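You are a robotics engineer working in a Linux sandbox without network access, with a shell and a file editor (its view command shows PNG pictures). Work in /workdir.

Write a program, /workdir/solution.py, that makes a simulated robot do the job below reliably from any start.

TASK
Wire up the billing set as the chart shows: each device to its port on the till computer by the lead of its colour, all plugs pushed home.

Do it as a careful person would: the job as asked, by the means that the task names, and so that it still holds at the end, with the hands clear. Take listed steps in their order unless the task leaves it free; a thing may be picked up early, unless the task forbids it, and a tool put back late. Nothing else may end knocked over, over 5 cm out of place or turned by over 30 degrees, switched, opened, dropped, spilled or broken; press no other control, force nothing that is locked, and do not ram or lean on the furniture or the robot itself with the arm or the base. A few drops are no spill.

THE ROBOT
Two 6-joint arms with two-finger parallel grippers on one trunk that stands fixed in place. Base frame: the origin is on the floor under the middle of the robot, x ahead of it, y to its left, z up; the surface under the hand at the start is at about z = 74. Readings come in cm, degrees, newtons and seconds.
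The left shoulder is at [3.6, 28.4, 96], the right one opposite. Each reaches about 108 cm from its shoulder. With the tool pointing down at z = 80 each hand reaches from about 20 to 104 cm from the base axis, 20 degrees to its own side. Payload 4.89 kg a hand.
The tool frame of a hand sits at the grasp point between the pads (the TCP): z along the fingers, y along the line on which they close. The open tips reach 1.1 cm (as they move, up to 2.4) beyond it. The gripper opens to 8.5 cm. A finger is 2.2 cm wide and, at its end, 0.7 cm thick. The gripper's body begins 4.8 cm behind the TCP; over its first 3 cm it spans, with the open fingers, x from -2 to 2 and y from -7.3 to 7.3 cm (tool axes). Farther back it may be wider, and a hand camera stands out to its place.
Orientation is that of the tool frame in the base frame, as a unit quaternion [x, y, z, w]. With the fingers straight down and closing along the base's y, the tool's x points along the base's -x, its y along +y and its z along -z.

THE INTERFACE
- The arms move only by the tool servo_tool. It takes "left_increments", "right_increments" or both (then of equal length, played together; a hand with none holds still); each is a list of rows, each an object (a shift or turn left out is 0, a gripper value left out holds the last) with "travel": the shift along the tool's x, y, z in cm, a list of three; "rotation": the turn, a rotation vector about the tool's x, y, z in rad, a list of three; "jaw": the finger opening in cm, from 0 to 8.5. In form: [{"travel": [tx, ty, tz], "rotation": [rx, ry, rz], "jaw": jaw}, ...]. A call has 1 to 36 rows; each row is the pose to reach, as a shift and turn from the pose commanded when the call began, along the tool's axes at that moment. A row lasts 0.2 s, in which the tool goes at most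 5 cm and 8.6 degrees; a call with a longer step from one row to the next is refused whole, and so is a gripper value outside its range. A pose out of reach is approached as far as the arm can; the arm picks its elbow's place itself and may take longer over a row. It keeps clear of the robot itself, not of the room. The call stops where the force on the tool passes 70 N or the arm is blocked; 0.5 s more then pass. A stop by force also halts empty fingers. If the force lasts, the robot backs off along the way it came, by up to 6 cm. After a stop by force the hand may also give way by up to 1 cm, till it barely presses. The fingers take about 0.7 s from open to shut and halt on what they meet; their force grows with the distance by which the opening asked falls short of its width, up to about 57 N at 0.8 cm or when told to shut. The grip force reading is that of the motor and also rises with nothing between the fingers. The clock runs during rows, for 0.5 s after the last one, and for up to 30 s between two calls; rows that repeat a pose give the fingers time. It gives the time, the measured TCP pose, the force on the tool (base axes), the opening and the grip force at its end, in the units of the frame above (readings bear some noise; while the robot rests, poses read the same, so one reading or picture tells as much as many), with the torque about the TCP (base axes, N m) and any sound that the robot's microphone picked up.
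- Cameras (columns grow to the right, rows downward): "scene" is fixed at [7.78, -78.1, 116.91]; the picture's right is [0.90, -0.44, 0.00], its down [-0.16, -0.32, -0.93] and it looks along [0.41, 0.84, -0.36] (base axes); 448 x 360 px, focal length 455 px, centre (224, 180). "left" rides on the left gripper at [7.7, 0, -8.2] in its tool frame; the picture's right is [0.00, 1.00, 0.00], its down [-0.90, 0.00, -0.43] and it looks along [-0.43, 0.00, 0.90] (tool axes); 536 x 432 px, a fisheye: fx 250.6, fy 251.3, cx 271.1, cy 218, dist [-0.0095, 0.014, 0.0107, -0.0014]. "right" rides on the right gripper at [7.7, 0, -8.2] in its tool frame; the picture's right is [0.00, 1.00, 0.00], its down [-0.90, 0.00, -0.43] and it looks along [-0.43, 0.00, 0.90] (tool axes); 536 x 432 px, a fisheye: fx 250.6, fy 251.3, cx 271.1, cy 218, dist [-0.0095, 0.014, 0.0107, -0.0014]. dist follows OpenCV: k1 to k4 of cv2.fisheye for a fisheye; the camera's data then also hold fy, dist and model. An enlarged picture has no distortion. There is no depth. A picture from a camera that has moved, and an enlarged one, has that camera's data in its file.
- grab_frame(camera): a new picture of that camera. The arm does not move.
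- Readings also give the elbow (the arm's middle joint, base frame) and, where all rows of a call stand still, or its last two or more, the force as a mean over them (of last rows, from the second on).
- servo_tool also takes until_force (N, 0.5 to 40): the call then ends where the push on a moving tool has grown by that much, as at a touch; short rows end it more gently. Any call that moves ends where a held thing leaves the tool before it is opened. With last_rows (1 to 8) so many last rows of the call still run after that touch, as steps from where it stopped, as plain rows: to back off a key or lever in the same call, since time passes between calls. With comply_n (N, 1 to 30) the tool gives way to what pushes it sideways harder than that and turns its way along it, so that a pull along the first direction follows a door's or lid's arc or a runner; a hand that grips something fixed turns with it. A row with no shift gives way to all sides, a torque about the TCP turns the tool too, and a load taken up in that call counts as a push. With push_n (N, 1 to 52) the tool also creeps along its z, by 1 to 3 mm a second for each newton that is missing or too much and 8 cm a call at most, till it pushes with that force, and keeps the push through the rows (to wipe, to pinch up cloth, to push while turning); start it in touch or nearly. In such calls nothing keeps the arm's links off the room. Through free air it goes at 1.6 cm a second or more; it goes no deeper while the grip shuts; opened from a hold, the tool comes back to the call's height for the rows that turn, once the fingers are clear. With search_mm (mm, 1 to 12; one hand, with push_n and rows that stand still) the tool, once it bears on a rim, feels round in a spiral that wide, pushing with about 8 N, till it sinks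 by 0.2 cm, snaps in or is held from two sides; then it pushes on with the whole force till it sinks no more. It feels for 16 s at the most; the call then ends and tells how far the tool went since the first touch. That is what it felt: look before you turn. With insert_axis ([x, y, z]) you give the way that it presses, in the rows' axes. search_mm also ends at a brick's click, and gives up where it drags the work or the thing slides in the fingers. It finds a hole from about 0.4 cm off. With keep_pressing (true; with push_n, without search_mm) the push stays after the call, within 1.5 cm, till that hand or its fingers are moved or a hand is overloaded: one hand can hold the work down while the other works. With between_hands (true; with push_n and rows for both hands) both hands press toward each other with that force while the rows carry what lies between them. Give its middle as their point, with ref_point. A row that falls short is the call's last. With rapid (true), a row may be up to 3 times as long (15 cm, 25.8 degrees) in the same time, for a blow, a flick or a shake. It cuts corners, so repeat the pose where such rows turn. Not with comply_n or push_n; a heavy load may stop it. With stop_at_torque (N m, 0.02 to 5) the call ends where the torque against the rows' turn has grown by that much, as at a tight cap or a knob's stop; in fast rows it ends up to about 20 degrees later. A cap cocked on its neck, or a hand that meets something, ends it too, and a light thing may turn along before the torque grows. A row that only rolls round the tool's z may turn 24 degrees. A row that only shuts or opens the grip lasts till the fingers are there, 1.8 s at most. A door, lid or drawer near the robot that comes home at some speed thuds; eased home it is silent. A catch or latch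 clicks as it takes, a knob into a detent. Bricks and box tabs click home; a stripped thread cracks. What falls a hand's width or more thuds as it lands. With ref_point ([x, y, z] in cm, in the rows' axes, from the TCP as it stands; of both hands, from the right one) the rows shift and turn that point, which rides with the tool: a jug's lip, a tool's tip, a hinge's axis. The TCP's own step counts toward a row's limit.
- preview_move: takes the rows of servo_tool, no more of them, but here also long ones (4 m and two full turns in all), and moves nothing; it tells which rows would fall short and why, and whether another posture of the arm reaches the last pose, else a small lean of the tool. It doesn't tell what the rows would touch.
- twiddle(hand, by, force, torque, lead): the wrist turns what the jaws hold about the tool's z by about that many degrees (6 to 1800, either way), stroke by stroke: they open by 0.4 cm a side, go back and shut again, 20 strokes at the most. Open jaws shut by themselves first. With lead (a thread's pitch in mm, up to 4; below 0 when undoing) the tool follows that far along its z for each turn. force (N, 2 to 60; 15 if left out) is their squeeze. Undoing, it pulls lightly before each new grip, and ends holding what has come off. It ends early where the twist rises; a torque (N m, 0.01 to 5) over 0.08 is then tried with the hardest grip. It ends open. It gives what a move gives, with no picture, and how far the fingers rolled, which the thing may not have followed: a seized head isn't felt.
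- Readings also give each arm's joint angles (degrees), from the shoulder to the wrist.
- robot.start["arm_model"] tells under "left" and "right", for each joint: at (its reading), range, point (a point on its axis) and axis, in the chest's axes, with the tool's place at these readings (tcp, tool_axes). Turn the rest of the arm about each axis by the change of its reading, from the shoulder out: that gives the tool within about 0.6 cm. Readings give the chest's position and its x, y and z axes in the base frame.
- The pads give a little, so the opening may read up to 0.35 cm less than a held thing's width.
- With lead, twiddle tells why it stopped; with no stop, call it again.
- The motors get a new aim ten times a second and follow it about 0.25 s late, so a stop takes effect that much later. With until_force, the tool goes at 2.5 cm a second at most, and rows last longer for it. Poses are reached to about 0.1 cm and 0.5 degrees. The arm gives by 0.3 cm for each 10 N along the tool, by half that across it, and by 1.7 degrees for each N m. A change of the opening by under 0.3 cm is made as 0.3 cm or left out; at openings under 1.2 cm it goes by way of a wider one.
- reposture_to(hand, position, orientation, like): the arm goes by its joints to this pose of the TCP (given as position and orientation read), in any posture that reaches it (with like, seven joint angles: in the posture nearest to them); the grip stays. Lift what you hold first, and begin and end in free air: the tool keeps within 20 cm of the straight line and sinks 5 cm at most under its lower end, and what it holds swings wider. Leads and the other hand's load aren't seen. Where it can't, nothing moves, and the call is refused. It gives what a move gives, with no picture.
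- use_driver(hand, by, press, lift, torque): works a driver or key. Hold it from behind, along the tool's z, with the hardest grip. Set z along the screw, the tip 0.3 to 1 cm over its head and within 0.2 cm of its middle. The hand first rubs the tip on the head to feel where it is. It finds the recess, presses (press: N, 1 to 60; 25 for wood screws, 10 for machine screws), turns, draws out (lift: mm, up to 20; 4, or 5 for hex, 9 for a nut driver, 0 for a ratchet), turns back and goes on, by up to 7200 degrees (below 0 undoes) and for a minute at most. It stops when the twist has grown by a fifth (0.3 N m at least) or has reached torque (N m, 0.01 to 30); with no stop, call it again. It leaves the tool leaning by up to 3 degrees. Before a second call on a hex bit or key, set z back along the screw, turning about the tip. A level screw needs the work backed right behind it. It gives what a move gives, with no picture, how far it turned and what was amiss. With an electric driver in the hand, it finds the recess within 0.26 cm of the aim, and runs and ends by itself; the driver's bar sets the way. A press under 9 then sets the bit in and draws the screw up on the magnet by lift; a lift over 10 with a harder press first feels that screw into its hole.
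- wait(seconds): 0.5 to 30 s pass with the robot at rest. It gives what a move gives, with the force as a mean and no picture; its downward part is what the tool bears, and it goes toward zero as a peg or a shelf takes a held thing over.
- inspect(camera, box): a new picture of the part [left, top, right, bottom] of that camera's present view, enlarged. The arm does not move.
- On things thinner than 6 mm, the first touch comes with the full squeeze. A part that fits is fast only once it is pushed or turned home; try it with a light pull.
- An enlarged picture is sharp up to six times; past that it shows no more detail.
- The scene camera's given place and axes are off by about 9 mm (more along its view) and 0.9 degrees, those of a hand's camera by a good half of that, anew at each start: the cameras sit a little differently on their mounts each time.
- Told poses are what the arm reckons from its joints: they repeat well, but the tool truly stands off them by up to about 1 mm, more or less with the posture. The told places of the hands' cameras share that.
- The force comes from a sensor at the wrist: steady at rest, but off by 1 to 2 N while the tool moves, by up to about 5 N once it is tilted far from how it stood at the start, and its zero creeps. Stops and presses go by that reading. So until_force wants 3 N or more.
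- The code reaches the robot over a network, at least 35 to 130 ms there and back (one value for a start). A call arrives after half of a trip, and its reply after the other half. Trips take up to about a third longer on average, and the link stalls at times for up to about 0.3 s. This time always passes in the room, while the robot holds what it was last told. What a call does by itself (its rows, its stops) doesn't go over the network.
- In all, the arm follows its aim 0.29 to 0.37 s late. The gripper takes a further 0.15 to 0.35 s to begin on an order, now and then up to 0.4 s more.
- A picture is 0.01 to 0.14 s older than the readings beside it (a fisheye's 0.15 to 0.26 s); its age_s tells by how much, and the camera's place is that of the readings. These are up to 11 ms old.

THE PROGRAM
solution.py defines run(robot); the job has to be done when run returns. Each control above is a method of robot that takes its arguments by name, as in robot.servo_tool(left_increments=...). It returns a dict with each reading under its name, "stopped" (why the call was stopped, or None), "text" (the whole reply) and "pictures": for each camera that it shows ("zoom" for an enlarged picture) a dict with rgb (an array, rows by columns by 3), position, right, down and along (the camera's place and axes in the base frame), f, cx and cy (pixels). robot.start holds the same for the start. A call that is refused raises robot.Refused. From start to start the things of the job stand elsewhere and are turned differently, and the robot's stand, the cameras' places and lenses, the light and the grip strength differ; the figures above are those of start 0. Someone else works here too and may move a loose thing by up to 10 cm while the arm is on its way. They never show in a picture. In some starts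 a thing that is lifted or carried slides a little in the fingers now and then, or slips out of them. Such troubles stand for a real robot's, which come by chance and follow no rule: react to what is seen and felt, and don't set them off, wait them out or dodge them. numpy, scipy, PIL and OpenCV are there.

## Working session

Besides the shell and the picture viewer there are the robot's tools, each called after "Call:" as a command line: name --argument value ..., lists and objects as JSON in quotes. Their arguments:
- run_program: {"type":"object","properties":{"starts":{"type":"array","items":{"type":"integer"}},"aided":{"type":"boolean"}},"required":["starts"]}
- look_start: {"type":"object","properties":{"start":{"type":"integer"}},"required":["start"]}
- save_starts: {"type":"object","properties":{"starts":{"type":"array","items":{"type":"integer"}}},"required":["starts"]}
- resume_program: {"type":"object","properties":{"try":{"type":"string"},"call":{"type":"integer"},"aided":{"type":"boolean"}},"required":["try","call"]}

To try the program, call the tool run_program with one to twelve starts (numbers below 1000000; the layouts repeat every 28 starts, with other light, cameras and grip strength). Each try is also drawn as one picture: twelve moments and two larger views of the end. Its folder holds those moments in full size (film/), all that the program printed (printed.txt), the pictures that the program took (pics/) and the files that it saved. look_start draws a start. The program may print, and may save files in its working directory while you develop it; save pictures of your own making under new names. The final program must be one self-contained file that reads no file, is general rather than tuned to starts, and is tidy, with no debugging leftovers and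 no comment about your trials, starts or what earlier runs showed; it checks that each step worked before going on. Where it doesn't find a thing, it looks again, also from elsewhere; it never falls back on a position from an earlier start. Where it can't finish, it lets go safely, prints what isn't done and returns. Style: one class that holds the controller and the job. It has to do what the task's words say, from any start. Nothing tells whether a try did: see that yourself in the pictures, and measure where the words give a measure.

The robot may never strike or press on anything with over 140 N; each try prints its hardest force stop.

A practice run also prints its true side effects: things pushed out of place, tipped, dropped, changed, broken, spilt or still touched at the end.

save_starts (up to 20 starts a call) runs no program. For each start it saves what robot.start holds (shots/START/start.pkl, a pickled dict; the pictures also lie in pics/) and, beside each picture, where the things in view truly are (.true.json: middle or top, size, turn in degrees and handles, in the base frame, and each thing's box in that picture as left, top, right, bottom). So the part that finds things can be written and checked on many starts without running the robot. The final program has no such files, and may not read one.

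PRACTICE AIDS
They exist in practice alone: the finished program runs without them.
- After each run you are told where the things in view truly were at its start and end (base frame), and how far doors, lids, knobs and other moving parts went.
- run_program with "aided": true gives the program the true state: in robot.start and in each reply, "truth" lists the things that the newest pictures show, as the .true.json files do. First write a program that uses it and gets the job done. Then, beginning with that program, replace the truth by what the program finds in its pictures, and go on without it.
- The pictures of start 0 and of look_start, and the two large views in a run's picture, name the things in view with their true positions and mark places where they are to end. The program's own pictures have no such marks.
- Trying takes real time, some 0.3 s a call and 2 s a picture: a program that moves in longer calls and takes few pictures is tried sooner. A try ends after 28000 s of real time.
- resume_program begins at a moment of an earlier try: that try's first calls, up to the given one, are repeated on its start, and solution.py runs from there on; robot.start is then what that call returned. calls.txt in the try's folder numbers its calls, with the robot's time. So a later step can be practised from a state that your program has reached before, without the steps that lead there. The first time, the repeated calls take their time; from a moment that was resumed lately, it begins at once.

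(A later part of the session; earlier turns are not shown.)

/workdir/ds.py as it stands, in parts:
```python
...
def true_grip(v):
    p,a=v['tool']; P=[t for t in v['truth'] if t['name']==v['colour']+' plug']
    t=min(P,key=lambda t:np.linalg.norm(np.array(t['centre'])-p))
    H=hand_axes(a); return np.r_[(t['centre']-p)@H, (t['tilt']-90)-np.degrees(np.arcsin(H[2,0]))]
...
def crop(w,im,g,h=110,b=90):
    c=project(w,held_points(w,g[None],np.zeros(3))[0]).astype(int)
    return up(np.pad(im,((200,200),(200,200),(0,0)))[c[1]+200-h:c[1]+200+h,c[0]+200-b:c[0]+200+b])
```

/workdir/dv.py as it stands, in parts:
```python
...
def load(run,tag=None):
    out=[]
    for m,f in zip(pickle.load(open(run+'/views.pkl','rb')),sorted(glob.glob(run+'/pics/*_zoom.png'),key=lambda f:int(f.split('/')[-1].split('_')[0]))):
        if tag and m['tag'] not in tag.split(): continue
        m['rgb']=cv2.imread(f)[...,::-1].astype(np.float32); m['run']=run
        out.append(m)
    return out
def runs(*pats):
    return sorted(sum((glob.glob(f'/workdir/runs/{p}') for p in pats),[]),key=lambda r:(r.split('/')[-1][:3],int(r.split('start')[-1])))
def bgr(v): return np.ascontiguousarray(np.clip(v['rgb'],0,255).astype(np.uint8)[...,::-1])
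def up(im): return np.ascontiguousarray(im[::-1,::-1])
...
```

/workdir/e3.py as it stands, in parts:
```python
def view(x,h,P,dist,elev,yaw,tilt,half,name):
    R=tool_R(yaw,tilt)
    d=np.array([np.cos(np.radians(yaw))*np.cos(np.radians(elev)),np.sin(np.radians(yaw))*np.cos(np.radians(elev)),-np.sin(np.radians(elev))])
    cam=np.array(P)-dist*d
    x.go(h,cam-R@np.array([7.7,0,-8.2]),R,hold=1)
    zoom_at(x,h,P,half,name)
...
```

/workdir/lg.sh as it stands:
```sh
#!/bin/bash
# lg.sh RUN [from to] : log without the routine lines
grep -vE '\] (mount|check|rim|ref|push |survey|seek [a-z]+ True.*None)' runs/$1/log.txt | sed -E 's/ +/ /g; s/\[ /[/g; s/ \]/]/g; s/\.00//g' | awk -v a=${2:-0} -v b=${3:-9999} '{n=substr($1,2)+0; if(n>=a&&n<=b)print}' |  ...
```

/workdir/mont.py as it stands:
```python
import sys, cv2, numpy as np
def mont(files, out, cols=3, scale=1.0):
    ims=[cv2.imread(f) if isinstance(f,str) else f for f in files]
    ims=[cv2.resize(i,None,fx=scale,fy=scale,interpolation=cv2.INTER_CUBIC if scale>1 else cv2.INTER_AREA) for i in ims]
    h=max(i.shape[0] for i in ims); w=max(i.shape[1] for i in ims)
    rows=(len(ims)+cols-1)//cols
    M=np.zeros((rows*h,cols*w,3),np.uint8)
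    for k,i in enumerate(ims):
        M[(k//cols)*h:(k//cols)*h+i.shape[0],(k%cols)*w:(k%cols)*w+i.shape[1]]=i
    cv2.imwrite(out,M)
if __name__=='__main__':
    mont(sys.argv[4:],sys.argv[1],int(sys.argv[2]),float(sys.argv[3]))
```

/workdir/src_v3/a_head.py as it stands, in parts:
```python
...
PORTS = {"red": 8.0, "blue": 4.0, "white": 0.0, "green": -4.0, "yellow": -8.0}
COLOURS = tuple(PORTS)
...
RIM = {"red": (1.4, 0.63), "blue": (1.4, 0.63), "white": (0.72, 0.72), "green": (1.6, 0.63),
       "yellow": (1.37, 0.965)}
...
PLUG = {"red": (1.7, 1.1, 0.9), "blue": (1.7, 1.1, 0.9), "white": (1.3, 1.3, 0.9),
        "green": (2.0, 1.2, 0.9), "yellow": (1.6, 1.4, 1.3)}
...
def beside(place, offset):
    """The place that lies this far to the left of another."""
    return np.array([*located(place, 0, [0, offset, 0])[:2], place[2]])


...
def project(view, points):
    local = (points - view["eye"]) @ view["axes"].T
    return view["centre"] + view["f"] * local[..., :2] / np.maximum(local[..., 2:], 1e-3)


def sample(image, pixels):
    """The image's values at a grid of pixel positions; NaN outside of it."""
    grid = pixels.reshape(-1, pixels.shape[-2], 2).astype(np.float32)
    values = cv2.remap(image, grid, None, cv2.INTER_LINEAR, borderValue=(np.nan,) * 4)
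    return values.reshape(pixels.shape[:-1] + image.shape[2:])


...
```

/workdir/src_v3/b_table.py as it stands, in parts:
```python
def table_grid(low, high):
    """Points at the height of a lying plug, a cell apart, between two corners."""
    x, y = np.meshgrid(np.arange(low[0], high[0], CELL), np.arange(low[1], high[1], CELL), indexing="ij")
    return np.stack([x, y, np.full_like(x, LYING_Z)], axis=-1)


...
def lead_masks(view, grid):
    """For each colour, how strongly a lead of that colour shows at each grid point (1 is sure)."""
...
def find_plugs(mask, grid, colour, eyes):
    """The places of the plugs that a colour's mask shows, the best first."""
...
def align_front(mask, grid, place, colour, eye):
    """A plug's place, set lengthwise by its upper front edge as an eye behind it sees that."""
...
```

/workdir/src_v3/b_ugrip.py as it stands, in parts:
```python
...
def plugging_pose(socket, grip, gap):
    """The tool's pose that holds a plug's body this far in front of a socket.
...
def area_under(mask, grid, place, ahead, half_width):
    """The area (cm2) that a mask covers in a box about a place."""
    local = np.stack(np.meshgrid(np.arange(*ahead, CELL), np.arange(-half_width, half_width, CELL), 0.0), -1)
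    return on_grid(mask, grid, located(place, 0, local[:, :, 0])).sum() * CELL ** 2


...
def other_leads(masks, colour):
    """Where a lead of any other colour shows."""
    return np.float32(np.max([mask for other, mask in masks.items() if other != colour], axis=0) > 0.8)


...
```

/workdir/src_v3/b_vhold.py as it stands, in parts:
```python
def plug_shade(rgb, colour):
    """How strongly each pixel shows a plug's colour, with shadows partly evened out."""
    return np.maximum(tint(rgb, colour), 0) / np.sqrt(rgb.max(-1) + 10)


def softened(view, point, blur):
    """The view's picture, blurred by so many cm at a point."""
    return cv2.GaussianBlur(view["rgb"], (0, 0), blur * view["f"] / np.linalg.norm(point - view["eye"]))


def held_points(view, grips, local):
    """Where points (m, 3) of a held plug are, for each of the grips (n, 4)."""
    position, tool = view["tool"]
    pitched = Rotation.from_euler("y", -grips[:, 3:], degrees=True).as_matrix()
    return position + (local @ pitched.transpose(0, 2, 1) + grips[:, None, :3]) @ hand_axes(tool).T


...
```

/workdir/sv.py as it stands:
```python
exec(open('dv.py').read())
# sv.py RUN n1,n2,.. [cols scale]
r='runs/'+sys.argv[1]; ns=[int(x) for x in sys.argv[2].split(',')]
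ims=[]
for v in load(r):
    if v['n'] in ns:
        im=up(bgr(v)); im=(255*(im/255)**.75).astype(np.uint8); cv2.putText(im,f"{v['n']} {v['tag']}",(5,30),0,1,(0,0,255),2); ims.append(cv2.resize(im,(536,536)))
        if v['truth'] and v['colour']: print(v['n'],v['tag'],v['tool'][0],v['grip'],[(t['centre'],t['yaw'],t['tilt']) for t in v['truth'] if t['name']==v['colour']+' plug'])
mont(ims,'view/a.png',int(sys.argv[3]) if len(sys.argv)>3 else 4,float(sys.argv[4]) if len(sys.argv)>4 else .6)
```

View /workdir/view/a.png

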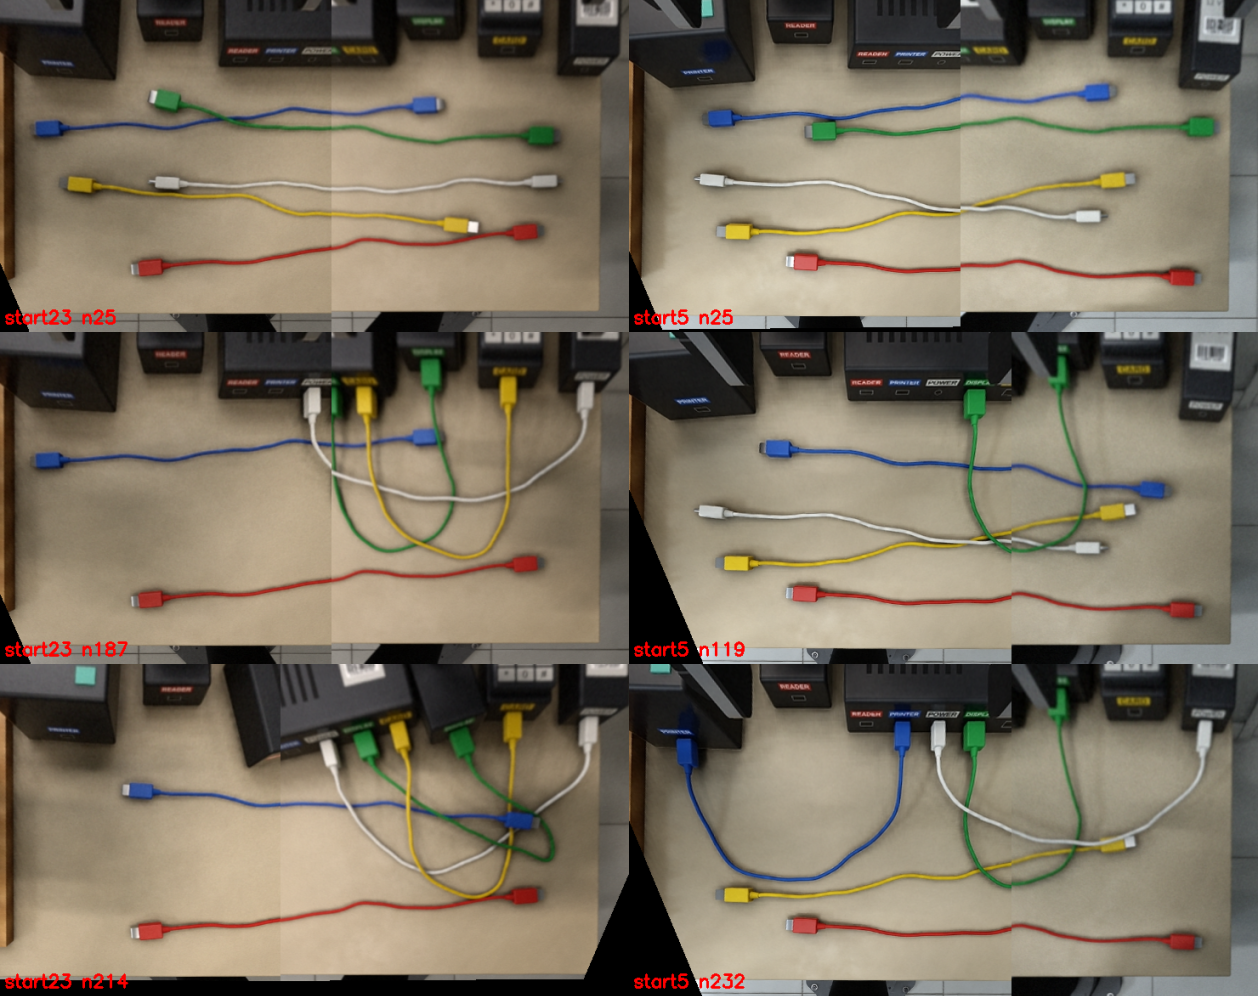

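```bash
cd /workdir && python3 - <<'E'
exec(open('dv.py').read())
V=load('runs/018_start5'); print([(v['n'],v['tag'],v['hand'][0]) for v in V if 234<v['n']<256])
E
python3 sv.py 018_start5 238,243,249,251 4 .55 >/dev/null; grep -hE -B3 "SEARCH" runs/018_start{2,5,15,16,24,27}/log.txt | grep -E "rim|RIM|SEARCH" | sed -E 's/ +/ /g; s/stopped in.*//' | cut -c1-130
```

```text
[(237, 'look_closely', 'l'), (238, 'look_closely', 'r'), (242, 'note_grip', 'l'), (243, 'note_grip', 'r'), (249, 'sight', 'r'), (251, 'sight', 'r'), (255, 'sight', 'r')]
[298 419s] rim blue till 0.99 blue [ 0.15 -0.01] [ 0.15 -1.5 ]
[300 422s] rim blue till 0.98 blue [-0.01 0.02] [0.08 0. ]
[313 445s] push blue till -1.0:-0 -0.7:7 -0.6:12 -0.6:17 -0.5:21 -0.5:27 -0.1:25 -0.1:31 -0.1:37 -0.1:45 SEARCH [ 0.11 -0.05 -0.13
[152 220s] rim blue till 0.98 blue [-0.19 -0.08] [0.03 0. ]
[154 222s] rim blue till 0.98 blue [-0.06 0. ] [0.03 1.5 ]
[164 242s] push blue till -1.0:-0 -0.8:9 -0.7:15 -0.7:20 -0.7:30 -0.7:35 -0.7:41 SEARCH [0.73 0.21 0.08] snap 
[212 310s] rim white till 0.99 white [0.28 0.14] [ 0.08 -3. ]
[214 313s] rim white till 0.92 white [ 0.09 -0.01] [ 0.08 -3. ]
[223 328s] push white till -1.2:9 -1.2:15 -1.2:21 -1.2:27 -1.2:33 -1.1:42 SEARCH [ 0.38 -0.02 -0.15] snap 
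[284 377s] rim red till 0.99 red [-0.06 0.13] [0.13 0. ]
[286 379s] rim red till 0.99 red [0.01 0.01] [0.1 0. ]
[295 395s] push red till -1.1:3 -1.1:18 -1.0:23 -1.0:29 -1.0:35 -0.9:40 SEARCH [ 0.66 -0.12 0.1 ] snap 
[62 88s] rim green device 0.98 green [0.09 0.07] [ 0.13 -1.5 ]
[64 90s] rim green device 0.98 green [ 0.07 -0.04] [0.1 0. ]
[74 110s] PUSH FAILED green device -1.1:6 -1.0:9 -1.0:14 -1.0:24 -1.0:31 -1.0:37 -1.0:43 SEARCH [ 0.23 -0.22 0.25] None 
[161 234s] RIM blue till 0.99 blue [0.38 0.26] [0.2 0. ]
[163 237s] rim blue till 0.99 blue [0.04 0.01] [0. 0.]
[172 259s] push blue till -1.2:6 -1.2:13 -1.1:22 -1.1:28 -1.1:34 -1.1:40 SEARCH [ 0.52 -0.24 0.22] snap 
[345 490s] rim red till 0.99 red [0.26 0.14] [0.13 0. ]
[347 492s] rim red till 0.99 red [ 0.06 -0. ] [0.15 0. ]
[356 510s] push red till -1.2:6 -1.2:18 -1.2:27 -1.2:32 -1.2:39 -1.1:45 SEARCH [ 0.32 -0.14 0.14] snap 
[233 320s] RIM white till 0.99 white [ 0.4 -0.02] [-0.17 12. ]
[235 322s] RIM white till 0.99 white [ 0.04 -0.04] [ 0.15 -7.5 ]
[244 350s] PUSH FAILED white till -1.0:0 -0.9:13 -0.9:20 -0.9:26 -0.9:34 -0.9:40 SEARCH [ 0.02 -0.01 0.64] None 
[236 343s] rim red till 0.99 red [-0.33 0.03] [-0.25 3. ]
[238 345s] rim red till 0.99 red [0.02 0.02] [-0.2 3. ]
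[248 362s] push red till -1.0:2 -0.9:10 -0.9:17 -0.9:23 -0.9:29 -0.8:36 -0.8:41 SEARCH [0.8 0.05 0.29] snap 
```

View /workdir/view/a.png

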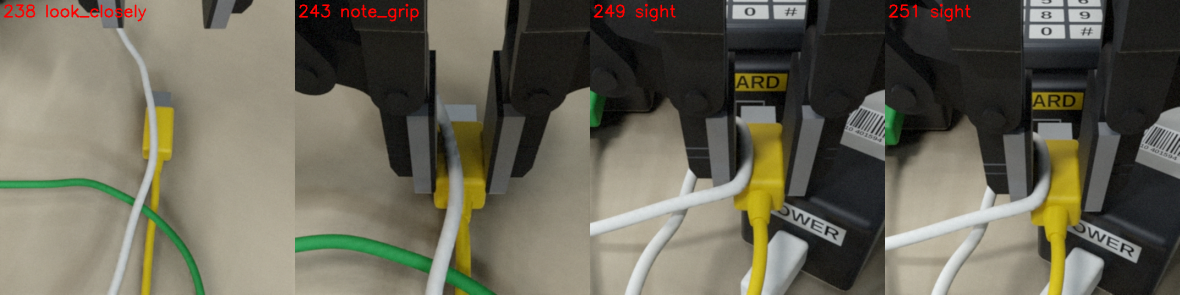

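```bash
cd /workdir && cat > t16.py <<'E'
exec(open('ds.py').read())
V=pickle.load(open('runs/018_start16/views.pkl','rb'))
v=[v for v in V if v['tag']=='sight'][1]
print([t['name'] for t in v['truth']])
for t in v['truth']:
    if t['name'] in('green plug','till computer','price display'): print(t)
E
python3 t16.py | cut -c1-600; cat > t17.py <<'E'
import glob,re,numpy as np,collections,sys
R=collections.defaultdict(list); Rf=collections.defaultdict(list)
for f in glob.glob(f'runs/{sys.argv[1]}/log.txt'):
    for l in open(f):
        m=re.search(r'\] (?:rim|RIM) (\w+) \w+ (\S+) \w+ \[.*\] \[\s*(\S+)\s+(\S+)\s*\]',l)
        if m and float(m[2])>.5: R[m[1]].append((float(m[3]),float(m[4])))
        m=re.search(r'\] ref \w+ (\w+) \[\s*(\S+)\s+(\S+)\s*\]',l)
        if m: Rf[m[1]].append((float(m[2]),float(m[3])))
for c,v in R.items():
    v=np.array(v); tip=v[:,0]+2.3*np.radians(v[:,1]); r=np.array(Rf[c])
    print(c,len(v),'slide',v.mean(0).round(2),v.std(0).round(2),'tip',tip.mean().round(2),tip.std().round(2),'ref',r.mean(0).round(2),r.std(0).round(2))
E
python3 t17.py '018*'
```

```text
['blue lead', 'blue plug', 'blue plug', 'red lead', 'red plug', 'red plug', 'green lead', 'green plug', 'green plug', 'yellow lead', 'yellow plug', 'yellow plug', 'white lead', 'white plug', 'white plug', 'price display']
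{'name': 'green plug', 'centre': [42.1, 12.3, 82.9], 'size': [2.0, 1.2, 4.6], 'yaw': -90.0, 'tilt': 91, 'foot_top_z': [82.3, 83.5]}
{'name': 'green plug', 'centre': [51.0, -14.7, 76.2], 'size': [2.0, 1.2, 4.6], 'yaw': -91.0, 'tilt': 91, 'foot_top_z': [75.6, 76.8]}
{'name': 'price display', 'centre': [59.2, -14.9, 83.0], 'size': [12.0, 9.5, 18.0], 'yaw': -90.0, 'tilt': 0, 'foot_top_z': [74.0, 92.0]}
white 49 slide [ 0.01 -0.8 ] [0.09 3.56] tip -0.02 0.09 ref [ 0.12 -1.2 ] [0.15 2.03]
yellow 44 slide [ 0.01 -0.72] [0.08 1.91] tip -0.01 0.07 ref [ 0.06 -0.63] [0.13 2.47]
green 47 slide [0.01 1.02] [0.07 2.19] tip 0.05 0.06 ref [ 0.07 -1.86] [0.14 2.48]
blue 48 slide [0.03 0.16] [0.07 1.57] tip 0.04 0.06 ref [ 0.06 -0.95] [0.18 3.24]
red 46 slide [0.02 0.91] [0.09 1.61] tip 0.05 0.07 ref [ 0.1  -2.11] [0.15 1.91]
```

```bash
cd /workdir && cat > t18.py <<'E'
exec(open('ds.py').read())
rows=[]
for r in runs(sys.argv[1]):
    V=pickle.load(open(r+'/views.pkl','rb')); log=open(r+'/log.txt').read().split('\n')
    L={int(l[1:].split()[0]):l for l in log if re.search(r'\] (rim|RIM)',l)}
    P=[(int(l[1:].split()[0]),l) for l in log if re.search(r'\] (push|PUSH)',l)]
    S=[v for v in V if v['tag']=='sight']
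    for n,l in P:
        c=[v for v in S if n-32<v['n']<n]
        if not c or not c[-1]['truth']: continue
        v=c[-1]; p,a=v['tool']; T=[t for t in v['truth'] if t['name']==v['colour']+' plug']
        t=min(T,key=lambda t:np.linalg.norm(np.array(t['centre'])-p)); tg=true_grip(v)
        m=re.search(r'\[\s*(\S+)\s+(\S+)\s*\] \[\s*(\S+)\s+(\S+)\s*\]',L[v['n']]); dx,dy,rise,pitch=map(float,m.groups())
        want=plugging_pose(beside(v['places']['till'],PORTS[v['colour']]) if v['end']=='till' else v['places'][v['colour']],v['grip'],0)[0]
        tipz=t['centre'][2]+2.3*np.radians(t['tilt']-90)-76.2+(want[2]-p[2])
        tr=[(float(a),float(b)) for a,b in re.findall(r'(-?\d+\.\d):(-?\d+)',l.split('SEARCH')[0])]
        rows.append((r.split('start')[1],v['hand'][0],v['colour'][0]+v['end'][0],tipz,t['tilt']-90,rise+2.3*np.radians(pitch),tg[1],'SEARCH' in l,max(b for a,b in tr) if tr else 0,'RIM' in L[v['n']],want[2]-p[2]))
z=np.array([x[3] for x in rows if not x[9]]); s=np.array([x[5] for x in rows if not x[9]]); print('tipz',z.mean(),z.std(),'corr',np.corrcoef(z,s)[0,1],'after',(z-s).std(),(z-s/2).std(), 'pitch',np.mean([x[4] for x in rows]),np.std([x[4] for x in rows]))
for x in rows:
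    if x[7] or abs(x[3])>.17: print(*x[:3],'tipz %.2f pitch %d seen %.2f left %.2f search %d F%d slid%d cmd %.2f'%x[3:])
for h in 'lr': print(h,[f"{r}:{np.mean([x[3] for x in rows if x[0]==r and x[1]==h]):.2f}" for r in dict.fromkeys(x[0] for x in rows)])
E
python3 t18.py '018*'
```

```text
tipz 0.010264129515425451 0.07470460828041652 corr 0.12580387765239506 after 0.09145405375673882 0.07733421876472145 pitch -0.05084745762711865 1.826580845979809
2 r bt tipz -0.11 pitch -8 seen 0.08 left 0.06 search 1 F45 slid0 cmd 0.01
5 r bt tipz 0.02 pitch 0 seen 0.09 left 0.05 search 1 F41 slid0 cmd 0.02
5 l wt tipz 0.37 pitch 6 seen -0.04 left 0.02 search 1 F42 slid0 cmd -0.07
15 r rt tipz -0.02 pitch 0 seen 0.10 left 0.02 search 1 F40 slid0 cmd -0.02
16 r gd tipz 0.03 pitch 1 seen 0.10 left -0.05 search 1 F43 slid0 cmd -0.01
16 r bt tipz -0.20 pitch 0 seen 0.00 left -0.01 search 1 F40 slid0 cmd -0.00
16 r rt tipz 0.01 pitch 0 seen 0.15 left -0.05 search 1 F45 slid0 cmd 0.01
23 r bt tipz 0.47 pitch -2 seen 0.05 left 0.06 search 1 F41 slid0 cmd 0.05
24 l wt tipz -0.27 pitch -12 seen -0.15 left 0.00 search 1 F40 slid1 cmd 0.01
27 r rt tipz -0.23 pitch 0 seen -0.08 left -0.09 search 1 F41 slid0 cmd 0.07
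l ['1:0.03', '2:0.00', '5:0.10', '8:-0.02', '14:-0.00', '15:-0.02', '16:0.04', '23:0.01', '24:-0.01', '25:-0.02', '26:0.01', '27:0.05']
r ['1:-0.00', '2:-0.02', '5:0.01', '8:0.00', '14:0.02', '15:-0.02', '16:-0.03', '23:0.12', '24:0.03', '25:0.02', '26:0.01', '27:-0.05']
```

```bash
cd /workdir && cat > t19.py <<'E'
exec(open('ds.py').read())
def held_aside(view, grip, colour):
    w,t=PLUG[colour][0]/2,PLUG[colour][1]/2
    image=plug_shade(softened(view, view["tool"][0], 0.022),colour)
    lefts=np.arange(-w-.5,w+.501,.01)
    local=np.array([(a,l,t-.1) for a in np.linspace(-1.1,1.1,12) for l in lefts])
    prof=np.nan_to_num(sample(image,project(view,held_points(view,grip[None],local)))).reshape(12,-1)
    prof=np.minimum(prof/np.maximum(np.median(prof[:,50:-50],axis=1,keepdims=True),1e-3),.7).mean(0)
    slope=np.gradient(prof)
    n=len(lefts); sc=np.convolve(np.maximum(slope[:100],0),np.maximum(-slope[-100:],0))
    k=np.argmax(cv2.GaussianBlur(sc[None],(0,0),3)[0]); return (k-99)/200
if __name__=='__main__':
  for r in runs(sys.argv[1]):
    R={}
    for v in load(r,'sight note_grip'):
        if v['grip'] is None: continue
        R.setdefault((v['hand'][0],v['tag'][0]),[]).append(held_aside(v,v['grip'],v['colour']))
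    print(r.split('start')[1],*[f"{k[0]}{k[1]} {np.median(x):.2f}±{np.std(x):.2f}" for k,x in sorted(R.items())])
E
python3 t19.py '018*'
```

```text
1 ln 0.10±0.03 ls -0.03±0.03 rn -0.07±0.02 rs -0.07±0.07
2 ln 0.05±0.04 ls 0.04±0.03 rn 0.10±0.03 rs 0.05±0.05
5 ln -0.03±0.01 ls -0.05±0.02 rn -0.05±0.04 rs -0.14±0.04
8 ln -0.02±0.07 ls 0.04±0.02 rn 0.12±0.01 rs -0.06±0.02
14 ln 0.07±0.04 ls -0.05±0.03 rn -0.01±0.03 rs 0.00±0.05
15 ln 0.00±0.03 ls -0.08±0.03 rn 0.04±0.02 rs 0.05±0.05
16 ln 0.10±0.03 ls 0.08±0.02 rn 0.08±0.04 rs 0.14±0.04
23 ln 0.02±0.03 ls 0.04±0.04 rn 0.04±0.02 rs -0.05±0.07
24 ln -0.05±0.03 ls -0.06±0.03 rn 0.04±0.02 rs -0.04±0.04
25 ln 0.15±0.06 ls 0.12±0.03 rn 0.06±0.03 rs 0.01±0.10
26 ln 0.03±0.03 ls 0.01±0.03 rn 0.07±0.03 rs -0.03±0.05
27 ln -0.01±0.03 ls -0.03±0.03 rn 0.03±0.02 rs -0.07±0.05
```

```bash
cd /workdir && python3 - <<'E'
exec(open('ds.py').read())
ims=[]
for r,h in (('018_start8','right'),('018_start16','right')):
    V=[v for v in load('runs/'+r,'sight note_grip') if v['hand']==h]
    for c in ('blue','white','yellow'):
        for tag in ('note_grip','sight'):
            v=[v for v in V if v['colour']==c and v['tag']==tag][-1]; im=(255*(bgr(v)/255)**.7).astype(np.uint8)
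            w,t=PLUG[c][0]/2,PLUG[c][1]/2
            P=held_points(v,v['grip'][None],np.array([(a,l,t-.1) for a in(-1.3,1.3) for l in(-w,0,w)]))[0]
            for p in project(v,P): cv2.circle(im,tuple(p.astype(int)),1,(0,0,255),-1)
            ims.append(crop(v,im,v['grip'],130,100))
mont(ims,'view/a.png',6,1)
E
```

```text
Traceback (most recent call last):
  File "<stdin>", line 11, in <module>
  File "<string>", line 26, in crop
IndexError: index 1 is out of bounds for axis 0 with size 1
```

View /workdir/view/a.png

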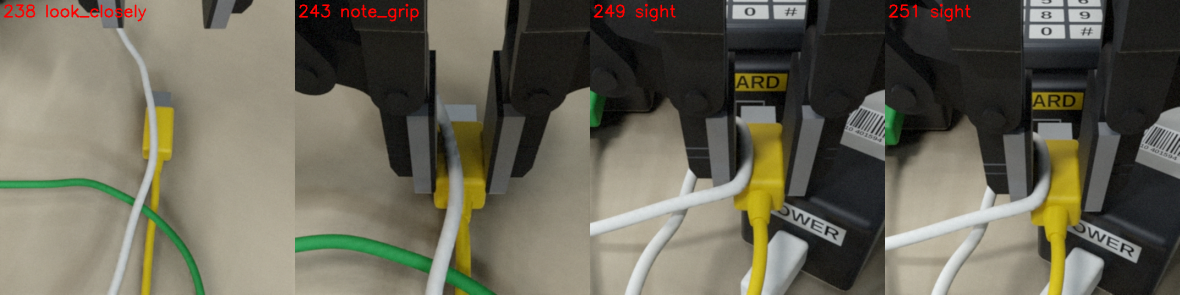

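```bash
cd /workdir && sed -i 's/np.zeros(3))\[0\]).astype(int)/np.zeros((1,3)))[0,0]).astype(int)/' ds.py && python3 - <<'E'
exec(open('ds.py').read())
ims=[]
for r,h in (('018_start8','right'),('018_start16','right')):
    V=[v for v in load('runs/'+r,'sight note_grip') if v['hand']==h]
    for c in ('blue','white','yellow'):
        for tag in ('note_grip','sight'):
            v=[v for v in V if v['colour']==c and v['tag']==tag][-1]; im=(255*(bgr(v)/255)**.7).astype(np.uint8)
            w,t=PLUG[c][0]/2,PLUG[c][1]/2
            P=held_points(v,v['grip'][None],np.array([(a,l,t-.1) for a in(-1.3,1.3) for l in(-w,0,w)]))[0]
            for p in project(v,P): cv2.circle(im,tuple(p.astype(int)),1,(0,0,255),-1)
            ims.append(crop(v,im,v['grip'],150,100))
mont(ims,'view/a.png',6,1)
E
```

```text
(no output)
```

View /workdir/view/a.png

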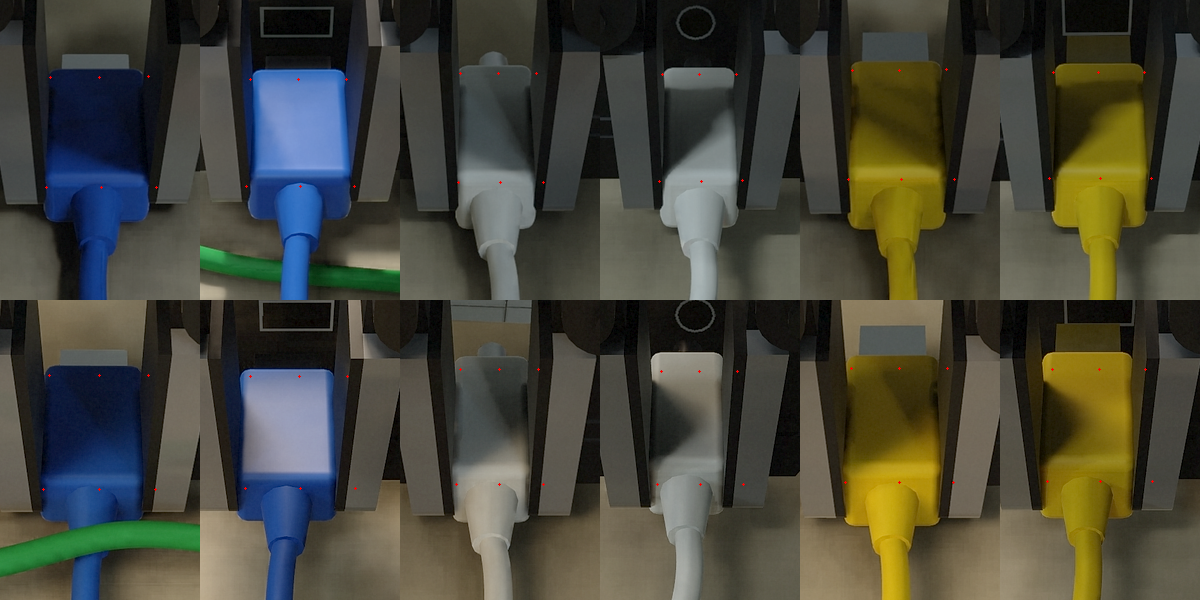

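```bash
cd /workdir && cat > t19.py <<'E'
exec(open('ds.py').read())
def held_aside(view, grip, colour):
    """How far to the left of the middle of the fingers the front of a held plug shows."""
    w, t = PLUG[colour][0] / 2, PLUG[colour][1] / 2
    image = plug_shade(softened(view, view["tool"][0], 0.022), colour)
    lefts = np.arange(-0.4, 0.405, 0.01)
    grips = np.array([(grip[0], left, *grip[2:]) for left in lefts])
    points = np.array(list(itertools.product(np.linspace(A0, A1, 6), (0.05 - w, w - 0.05, -0.05 - w, w + 0.05), [t - 0.12])))
    values = np.nan_to_num(sample(image, project(view, held_points(view, grips, points)))).reshape(len(lefts), 6, 2, 2)
    values = np.log(values + 0.15 * values.max() + 1e-3).mean((1, 3))
    return lefts[(values[:, 0] - values[:, 1]).argmax()]
rows=[]
for r in runs(*sys.argv[1:]):
    V=load(r); log=open(r+'/log.txt').read().split('\n')
    L={int(l[1:].split()[0]):l for l in log if re.search(r'\] (rim|RIM)',l)}
    P=[(int(l[1:].split()[0]),l) for l in log if re.search(r'\] (push|PUSH)',l)]
    for n,l in P:
        c=[v for v in V if v['tag']=='sight' and n-32<v['n']<n]
        if len(c)<2 or not c[-1]['truth']: continue
        v=c[-1]; p,a=v['tool']; T=[t for t in v['truth'] if t['name']==v['colour']+' plug']
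        t=min(T,key=lambda t:np.linalg.norm(np.array(t['centre'])-p))
        m=re.search(r'\[\s*(\S+)\s+(\S+)\s*\] \[\s*(\S+)\s+(\S+)\s*\]',L[v['n']]); dx,dy,rise,pitch=map(float,m.groups())
        s=beside(v['places']['till'],PORTS[v['colour']]) if v['end']=='till' else v['places'][v['colour']]
        if abs(s[2])>1.5: continue
        want=plugging_pose(s,v['grip'],PLUG[v['colour']][2]+1.3)[0]
        nx=[w for w in V if w['n']>n and w['truth']][0]
        T2=[t for t in nx['truth'] if t['name']==v['colour']+' plug']
        if not T2: continue
        t2=min(T2,key=lambda t:np.linalg.norm(np.array(t['centre'][:2])-s[:2]))
        if abs(t2['centre'][2]-76.2)>.15 or abs(t2['centre'][1]-s[1])>.6: continue
        err=t['centre'][1]+want[1]-p[1]+dy-t2['centre'][1]
        o=[]
        for A0,A1 in((.5,1.15),(-1,1.15)): o+=[held_aside(w,w['grip'],w['colour']) for w in c[-2:]]
        rows.append((err,*o,'SEARCH' in l,v['end']=='till',COLOURS.index(v['colour'])))
R=np.array(rows,float); print(len(R),'err',R[:,0].mean(),R[:,0].std())
for k in(1,3): print('repeat',(R[:,k]-R[:,k+1]).std(),'std',R[:,k+1].std(),'fit',np.polyfit(R[:,k+1],R[:,0],1),[round((R[:,0]-f*R[:,k+1]).std(),3) for f in(.5,.75,1)])
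print(R[R[:,5]>0][:,[0,2,4,6,7]])
E
python3 t19.py '018*'
```

```text
94 err 0.00976186307819942 0.0764798157259639
repeat 0.11114475937869153 std 0.1299453170501672 fit [0.13 0.  ] [np.float64(0.089), np.float64(0.11), np.float64(0.136)]
repeat 0.02327527321304079 std 0.06820907928610018 fit [ 0.52 -0.02] [np.float64(0.068), np.float64(0.069), np.float64(0.075)]
[[ 0.09 -0.1   0.08  1.    1.  ]
 [-0.18 -0.1  -0.12  1.    1.  ]
 [-0.1   0.06  0.01  1.    2.  ]
 [ 0.08  0.02  0.16  1.    0.  ]
 [ 0.23  0.4   0.21  1.    1.  ]
 [ 0.13 -0.01  0.19  1.    0.  ]
 [ 0.09 -0.3  -0.06  1.    2.  ]
 [-0.05  0.23 -0.03  1.    0.  ]]
```

```bash
cd /workdir && cat > t20.py <<'E'
exec(open('ds.py').read())
out=[];ims=[]
for r in runs('017*','018*'):
    for v in load(r,'look_closely'):
        c=v['colour']; p=v['target']; grid=table_grid(p[:2]-6,p[:2]+6); M=lead_masks(v,grid)
        P=[align_front(M[c],grid,s,c,v['eye']) for s in find_plugs(M[c],grid,c,[v['eye']])]
        P=[s for s in P if np.linalg.norm(s[:2]-p[:2])<1.8]
        if not P: continue
        a=area_under(other_leads(M,c),grid,P[0],(-1.2,1.2),PLUG[c][0]/2-.1); out.append(a)
        if a>.03:
            im=cv2.resize(up(bgr(v))[130:400,130:400],(200,200)); cv2.putText(im,f"{r[-11:].replace('start','')} {v['n']} {a:.2f}",(3,190),0,.5,(0,0,255),1); ims.append((a,im))
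print(len(out),len(ims)); mont([im for a,im in sorted(ims,key=lambda x:-x[0])][:12],'view/a.png',6,1)
E
python3 t20.py; grep -c "SHORT lift_out" runs/01[78]*/log.txt | grep -v ":0"
```

```text
301 5
runs/017_start13/log.txt:1
runs/017_start15/log.txt:1
runs/017_start23/log.txt:1
runs/018_start2/log.txt:1
runs/018_start23/log.txt:1
runs/018_start25/log.txt:1
runs/018_start5/log.txt:1
```

View /workdir/view/a.png

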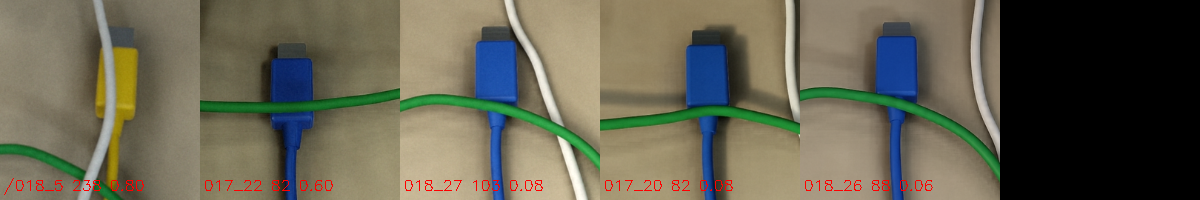

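```bash
cd /workdir && grep -B1 -A1 "SHORT lift_out" runs/01[78]*/log.txt | grep -v "^--" | sed -E 's/runs.//; s/.log.txt//; s/ +/ /g; s/the force on the tool changed by as much as/UF/; s/; the commanded p//' | grep -E "lift|LOST" | cut -c1-210; grep -h LOST runs/01[678]*/log.txt | wc -l; for s in 2 24 25 16; do echo == $s; W=130 ./lg.sh 018_start$s | grep -vE "seek|order|SHORT push"; done
```

```text
017_start13-[156 213s] lift green (white) 0.00
017_start13:[158 220s] SHORT lift_out row 5 (right hand): UF {left:([-0.12 0.13 -0.01] [ 1.1 -2.4 -0.3]) right:([-0.54 -0.1 0. ] [ 0.4 3. -0.6])}
017_start15-[268 381s] lift blue (white green yellow) 0.00
017_start15:[270 388s] SHORT lift_out row 6 (right hand): UF {left:([-5.73 1.28 -0.03] [ 0.2 -4.4 -1. ]) right:([-2.83 0.97 -0.04] [1.2 3.2 0.5])}
017_start15-[271 389s] FORCE lift_out ([ 0.6 -6.8 -2.2] [ 2.3 5.4 -0.9])
017_start23-[541 813s] lift blue (green yellow) 0.00
017_start23:[543 818s] SHORT lift_out row 3 (right hand): UF {left:([-0.26 -0.31 -0.02] [ 1.4 -2.7 0.7]) right:([-0.49 -0.36 -0.05] [1.6 0.4 0.3])}
017_start23-[544 819s] FORCE lift_out ([ 1.3 -5.2 0. ] [ 4.9 5.4 -1.9])
018_start2-[275 378s] lift blue (green) 0.00
018_start2:[277 385s] SHORT lift_out row 6 (left hand): UF w {left:([-1.99 0.41 0.1 ] [ 0.8 -4.2 -0.9]) right:([-0.05 -0.8 0.05] [ 0.3 2.8 -0.7])}
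018_start23-[253 336s] LOST {'left'} lift_out
018_start23:[253 336s] SHORT lift_out row 2 (left hand): the held thing left the tool {left:([ 0.01 0. -0.03] [ 0.9 -0.2 1. ]) right:([-0.01 0.01 0.03] [-0.3 -0.7 0.6])}
018_start25-[236 321s] lift white (green yellow) 0.00
018_start25:[238 327s] SHORT lift_out row 4 (left hand): UF w {left:([-0.51 0.28 -0.03] [ 1.6 -0.8 -0.2]) right:([-0.44 0.16 0.04] [0.4 2.2 0.9])}
018_start25-[239 328s] FORCE lift_out ([ 7.3 -5.3 -2.6] [ 0.7 7.3 -0.2])
018_start5-[243 350s] lift yellow (green) 0.00
018_start5:[245 357s] SHORT lift_out row 5 (right hand): UF {left:([-0.45 0.79 0.07] [0.2 0.3 0.5]) right:([-1.2 0.77 0.05] [ 0.7 0.5 -0.4])}
018_start5-[246 358s] FORCE lift_out ([-0.3 -0.6 0.8] [ 8.4 3.6 -5. ])
2
== 2
[34 42s] grasp white () {left:(1.30 76.99) right:(1.33 76.72)}
[36 42s] lift white () 0
[77 97s] tug blue 14.94 left [52.09 8.21 104.04] 0.40 [38.09 8.21 104.04]
[82 106s] SHORT take row 6 (left hand): the force on the tool changed by as much as w {left:([0. 0. -0.33] [-1. 0.1 0.5])}
[82 106s] grasp blue (left) {left:(1.51 76.84)}
[93 118s] tug blue 13.99 left [50.69 15.21 -85.24] 0.40 [31.69 15.21 -85.24]
[114 153s] NO REACH (right) {left:[44.96 29.78 47.] right:[48.96 -0.09 -30.]}
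[131 170s] lift yellow (blue) 0
[174 228s] tug blue 9.99 left [41.09 3.81 -30.26] 0.40 [35.73 -0.69 -30.26]
[203 269s] lift green (blue yellow) 1
[246 328s] tug blue 8.42 right [38.69 -0.99 -80.54] 0.40 [31.69 -0.99 -80.54]
[273 378s] grasp blue () {left:(1.73 76.73) right:(1.69 77.03)}
[275 378s] lift blue (green) 0
[277 385s] SHORT lift_out row 6 (left hand): the force on the tool changed by as much as w {left:([-1.99 0.41 0.1] [0.8 -4.2 -0.9]
[333 466s] lift red () 0
[394 546s] END 10
== 24
[34 42s] grasp blue () {left:(1.73 76.71) right:(1.67 77.02)}
[36 42s] lift blue () 0
[81 105s] tug green 8.72 right [52.21 -3.51 -80.54] 0.40 [45.63 -5.91 -80.54]
[110 147s] lift green (blue) 2.60
[161 216s] lift red () 0
[210 284s] grasp white () {left:(1.28 77.03) right:(1.28 76.71)}
[212 284s] lift white (red) 0
[233 320s] RIM white till 0.99 white [0.4 -0.02] [-0.17 12.]
[235 322s] RIM white till 0.99 white [0.04 -0.04] [0.15 -7.5]
[244 350s] PUSH FAILED white till -1.0:0 -0.9:13 -0.9:20 -0.9:26 -0.9:34 -0.9:40 SEARCH [0.02 -0.01 0.64] None stopped in row 2 (l
[245 352s] SHORT plug_in {left:([-0.42 -0.03 0.03] [9.5 -1.2 -2.5])}
[247 353s] RIM white till 0.22 white [0.4 -0.78] [-0.12 3.]
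[256 365s] CHECK white till [-0.08 0. 0.] 0.98 0.02 0.99 0.28 0.55
[267 374s] tug white 6.82 left [47.01 4.69 67.38] 0.40 [40.43 2.29 67.38]
[292 414s] grasp white () {left:(1.28 77.04)}
[293 414s] lift white () 0
[298 423s] RIM white till 0.99 white [0.03 0.01] [0.35 -18.]
[300 425s] RIM white till 0.46 white [-0.06 0.01] [0.08 -1.5]
[324 452s] tug yellow 2.78 right [36.98 -7.41 -83.] 1.60 [38.19 -14.31 -82.59]
[354 491s] lift yellow () 0
[414 570s] END 10
== 25
[27 32s] tug green 4.28 left [45.54 16.26 89.] 2 [34.82 25.26 98.92]
[57 77s] lift green () 0
[103 141s] tug blue 2.40 left [38.97 19.39 90.] 1.70 [38.28 23.33 90.35]
[133 179s] lift blue (green) 0
[156 221s] RIM blue till 0.55 blue [0.03 -0.12] [0.18 -3.]
[185 254s] lift yellow () 0
[192 266s] RIM yellow device 0.60 yellow [0.06 -0.05] [0.08 -1.5]
[236 321s] lift white (green yellow) 0
[238 327s] SHORT lift_out row 4 (left hand): the force on the tool changed by as much as w {left:([-0.51 0.28 -0.03] [1.6 -0.8 -0.
[239 328s] FORCE lift_out ([7.3 -5.3 -2.6] [0.7 7.3 -0.2])
[298 410s] lift red () 0
[358 489s] END 10
== 16
[27 31s] tug green 5.33 left [47.04 13.64 92.] 2 [37.54 30.1 99.51]
[57 78s] lift green () 0
[74 110s] PUSH FAILED green device -1.1:6 -1.0:9 -1.0:14 -1.0:24 -1.0:31 -1.0:37 -1.0:43 SEARCH [0.23 -0.22 0.25] None stopped in 
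[77 113s] RIM green device 0.28 white [0.35 0.73] [0.05 6.]
[112 165s] take seated green device 0.30 2
[138 193s] lift blue (green) 0
[161 234s] RIM blue till 0.99 blue [0.38 0.26] [0.2 0.]
[192 280s] lift yellow () 0
[243 347s] grasp white () {left:(1.36 77.17) right:(1.29 76.67)}
[245 347s] lift white (blue green yellow) 1.80
[286 410s] FORCE take_seated ([-11.5 0.3 16.1] [0.3 0.3 0.3])
[286 410s] take seated blue device 0 1.68
[295 420s] tug red 2.87 left [27.67 17.31 88.] 1.70 [33.03 21.81 81.16]
[325 458s] lift red () 0
[385 540s] END 10
```

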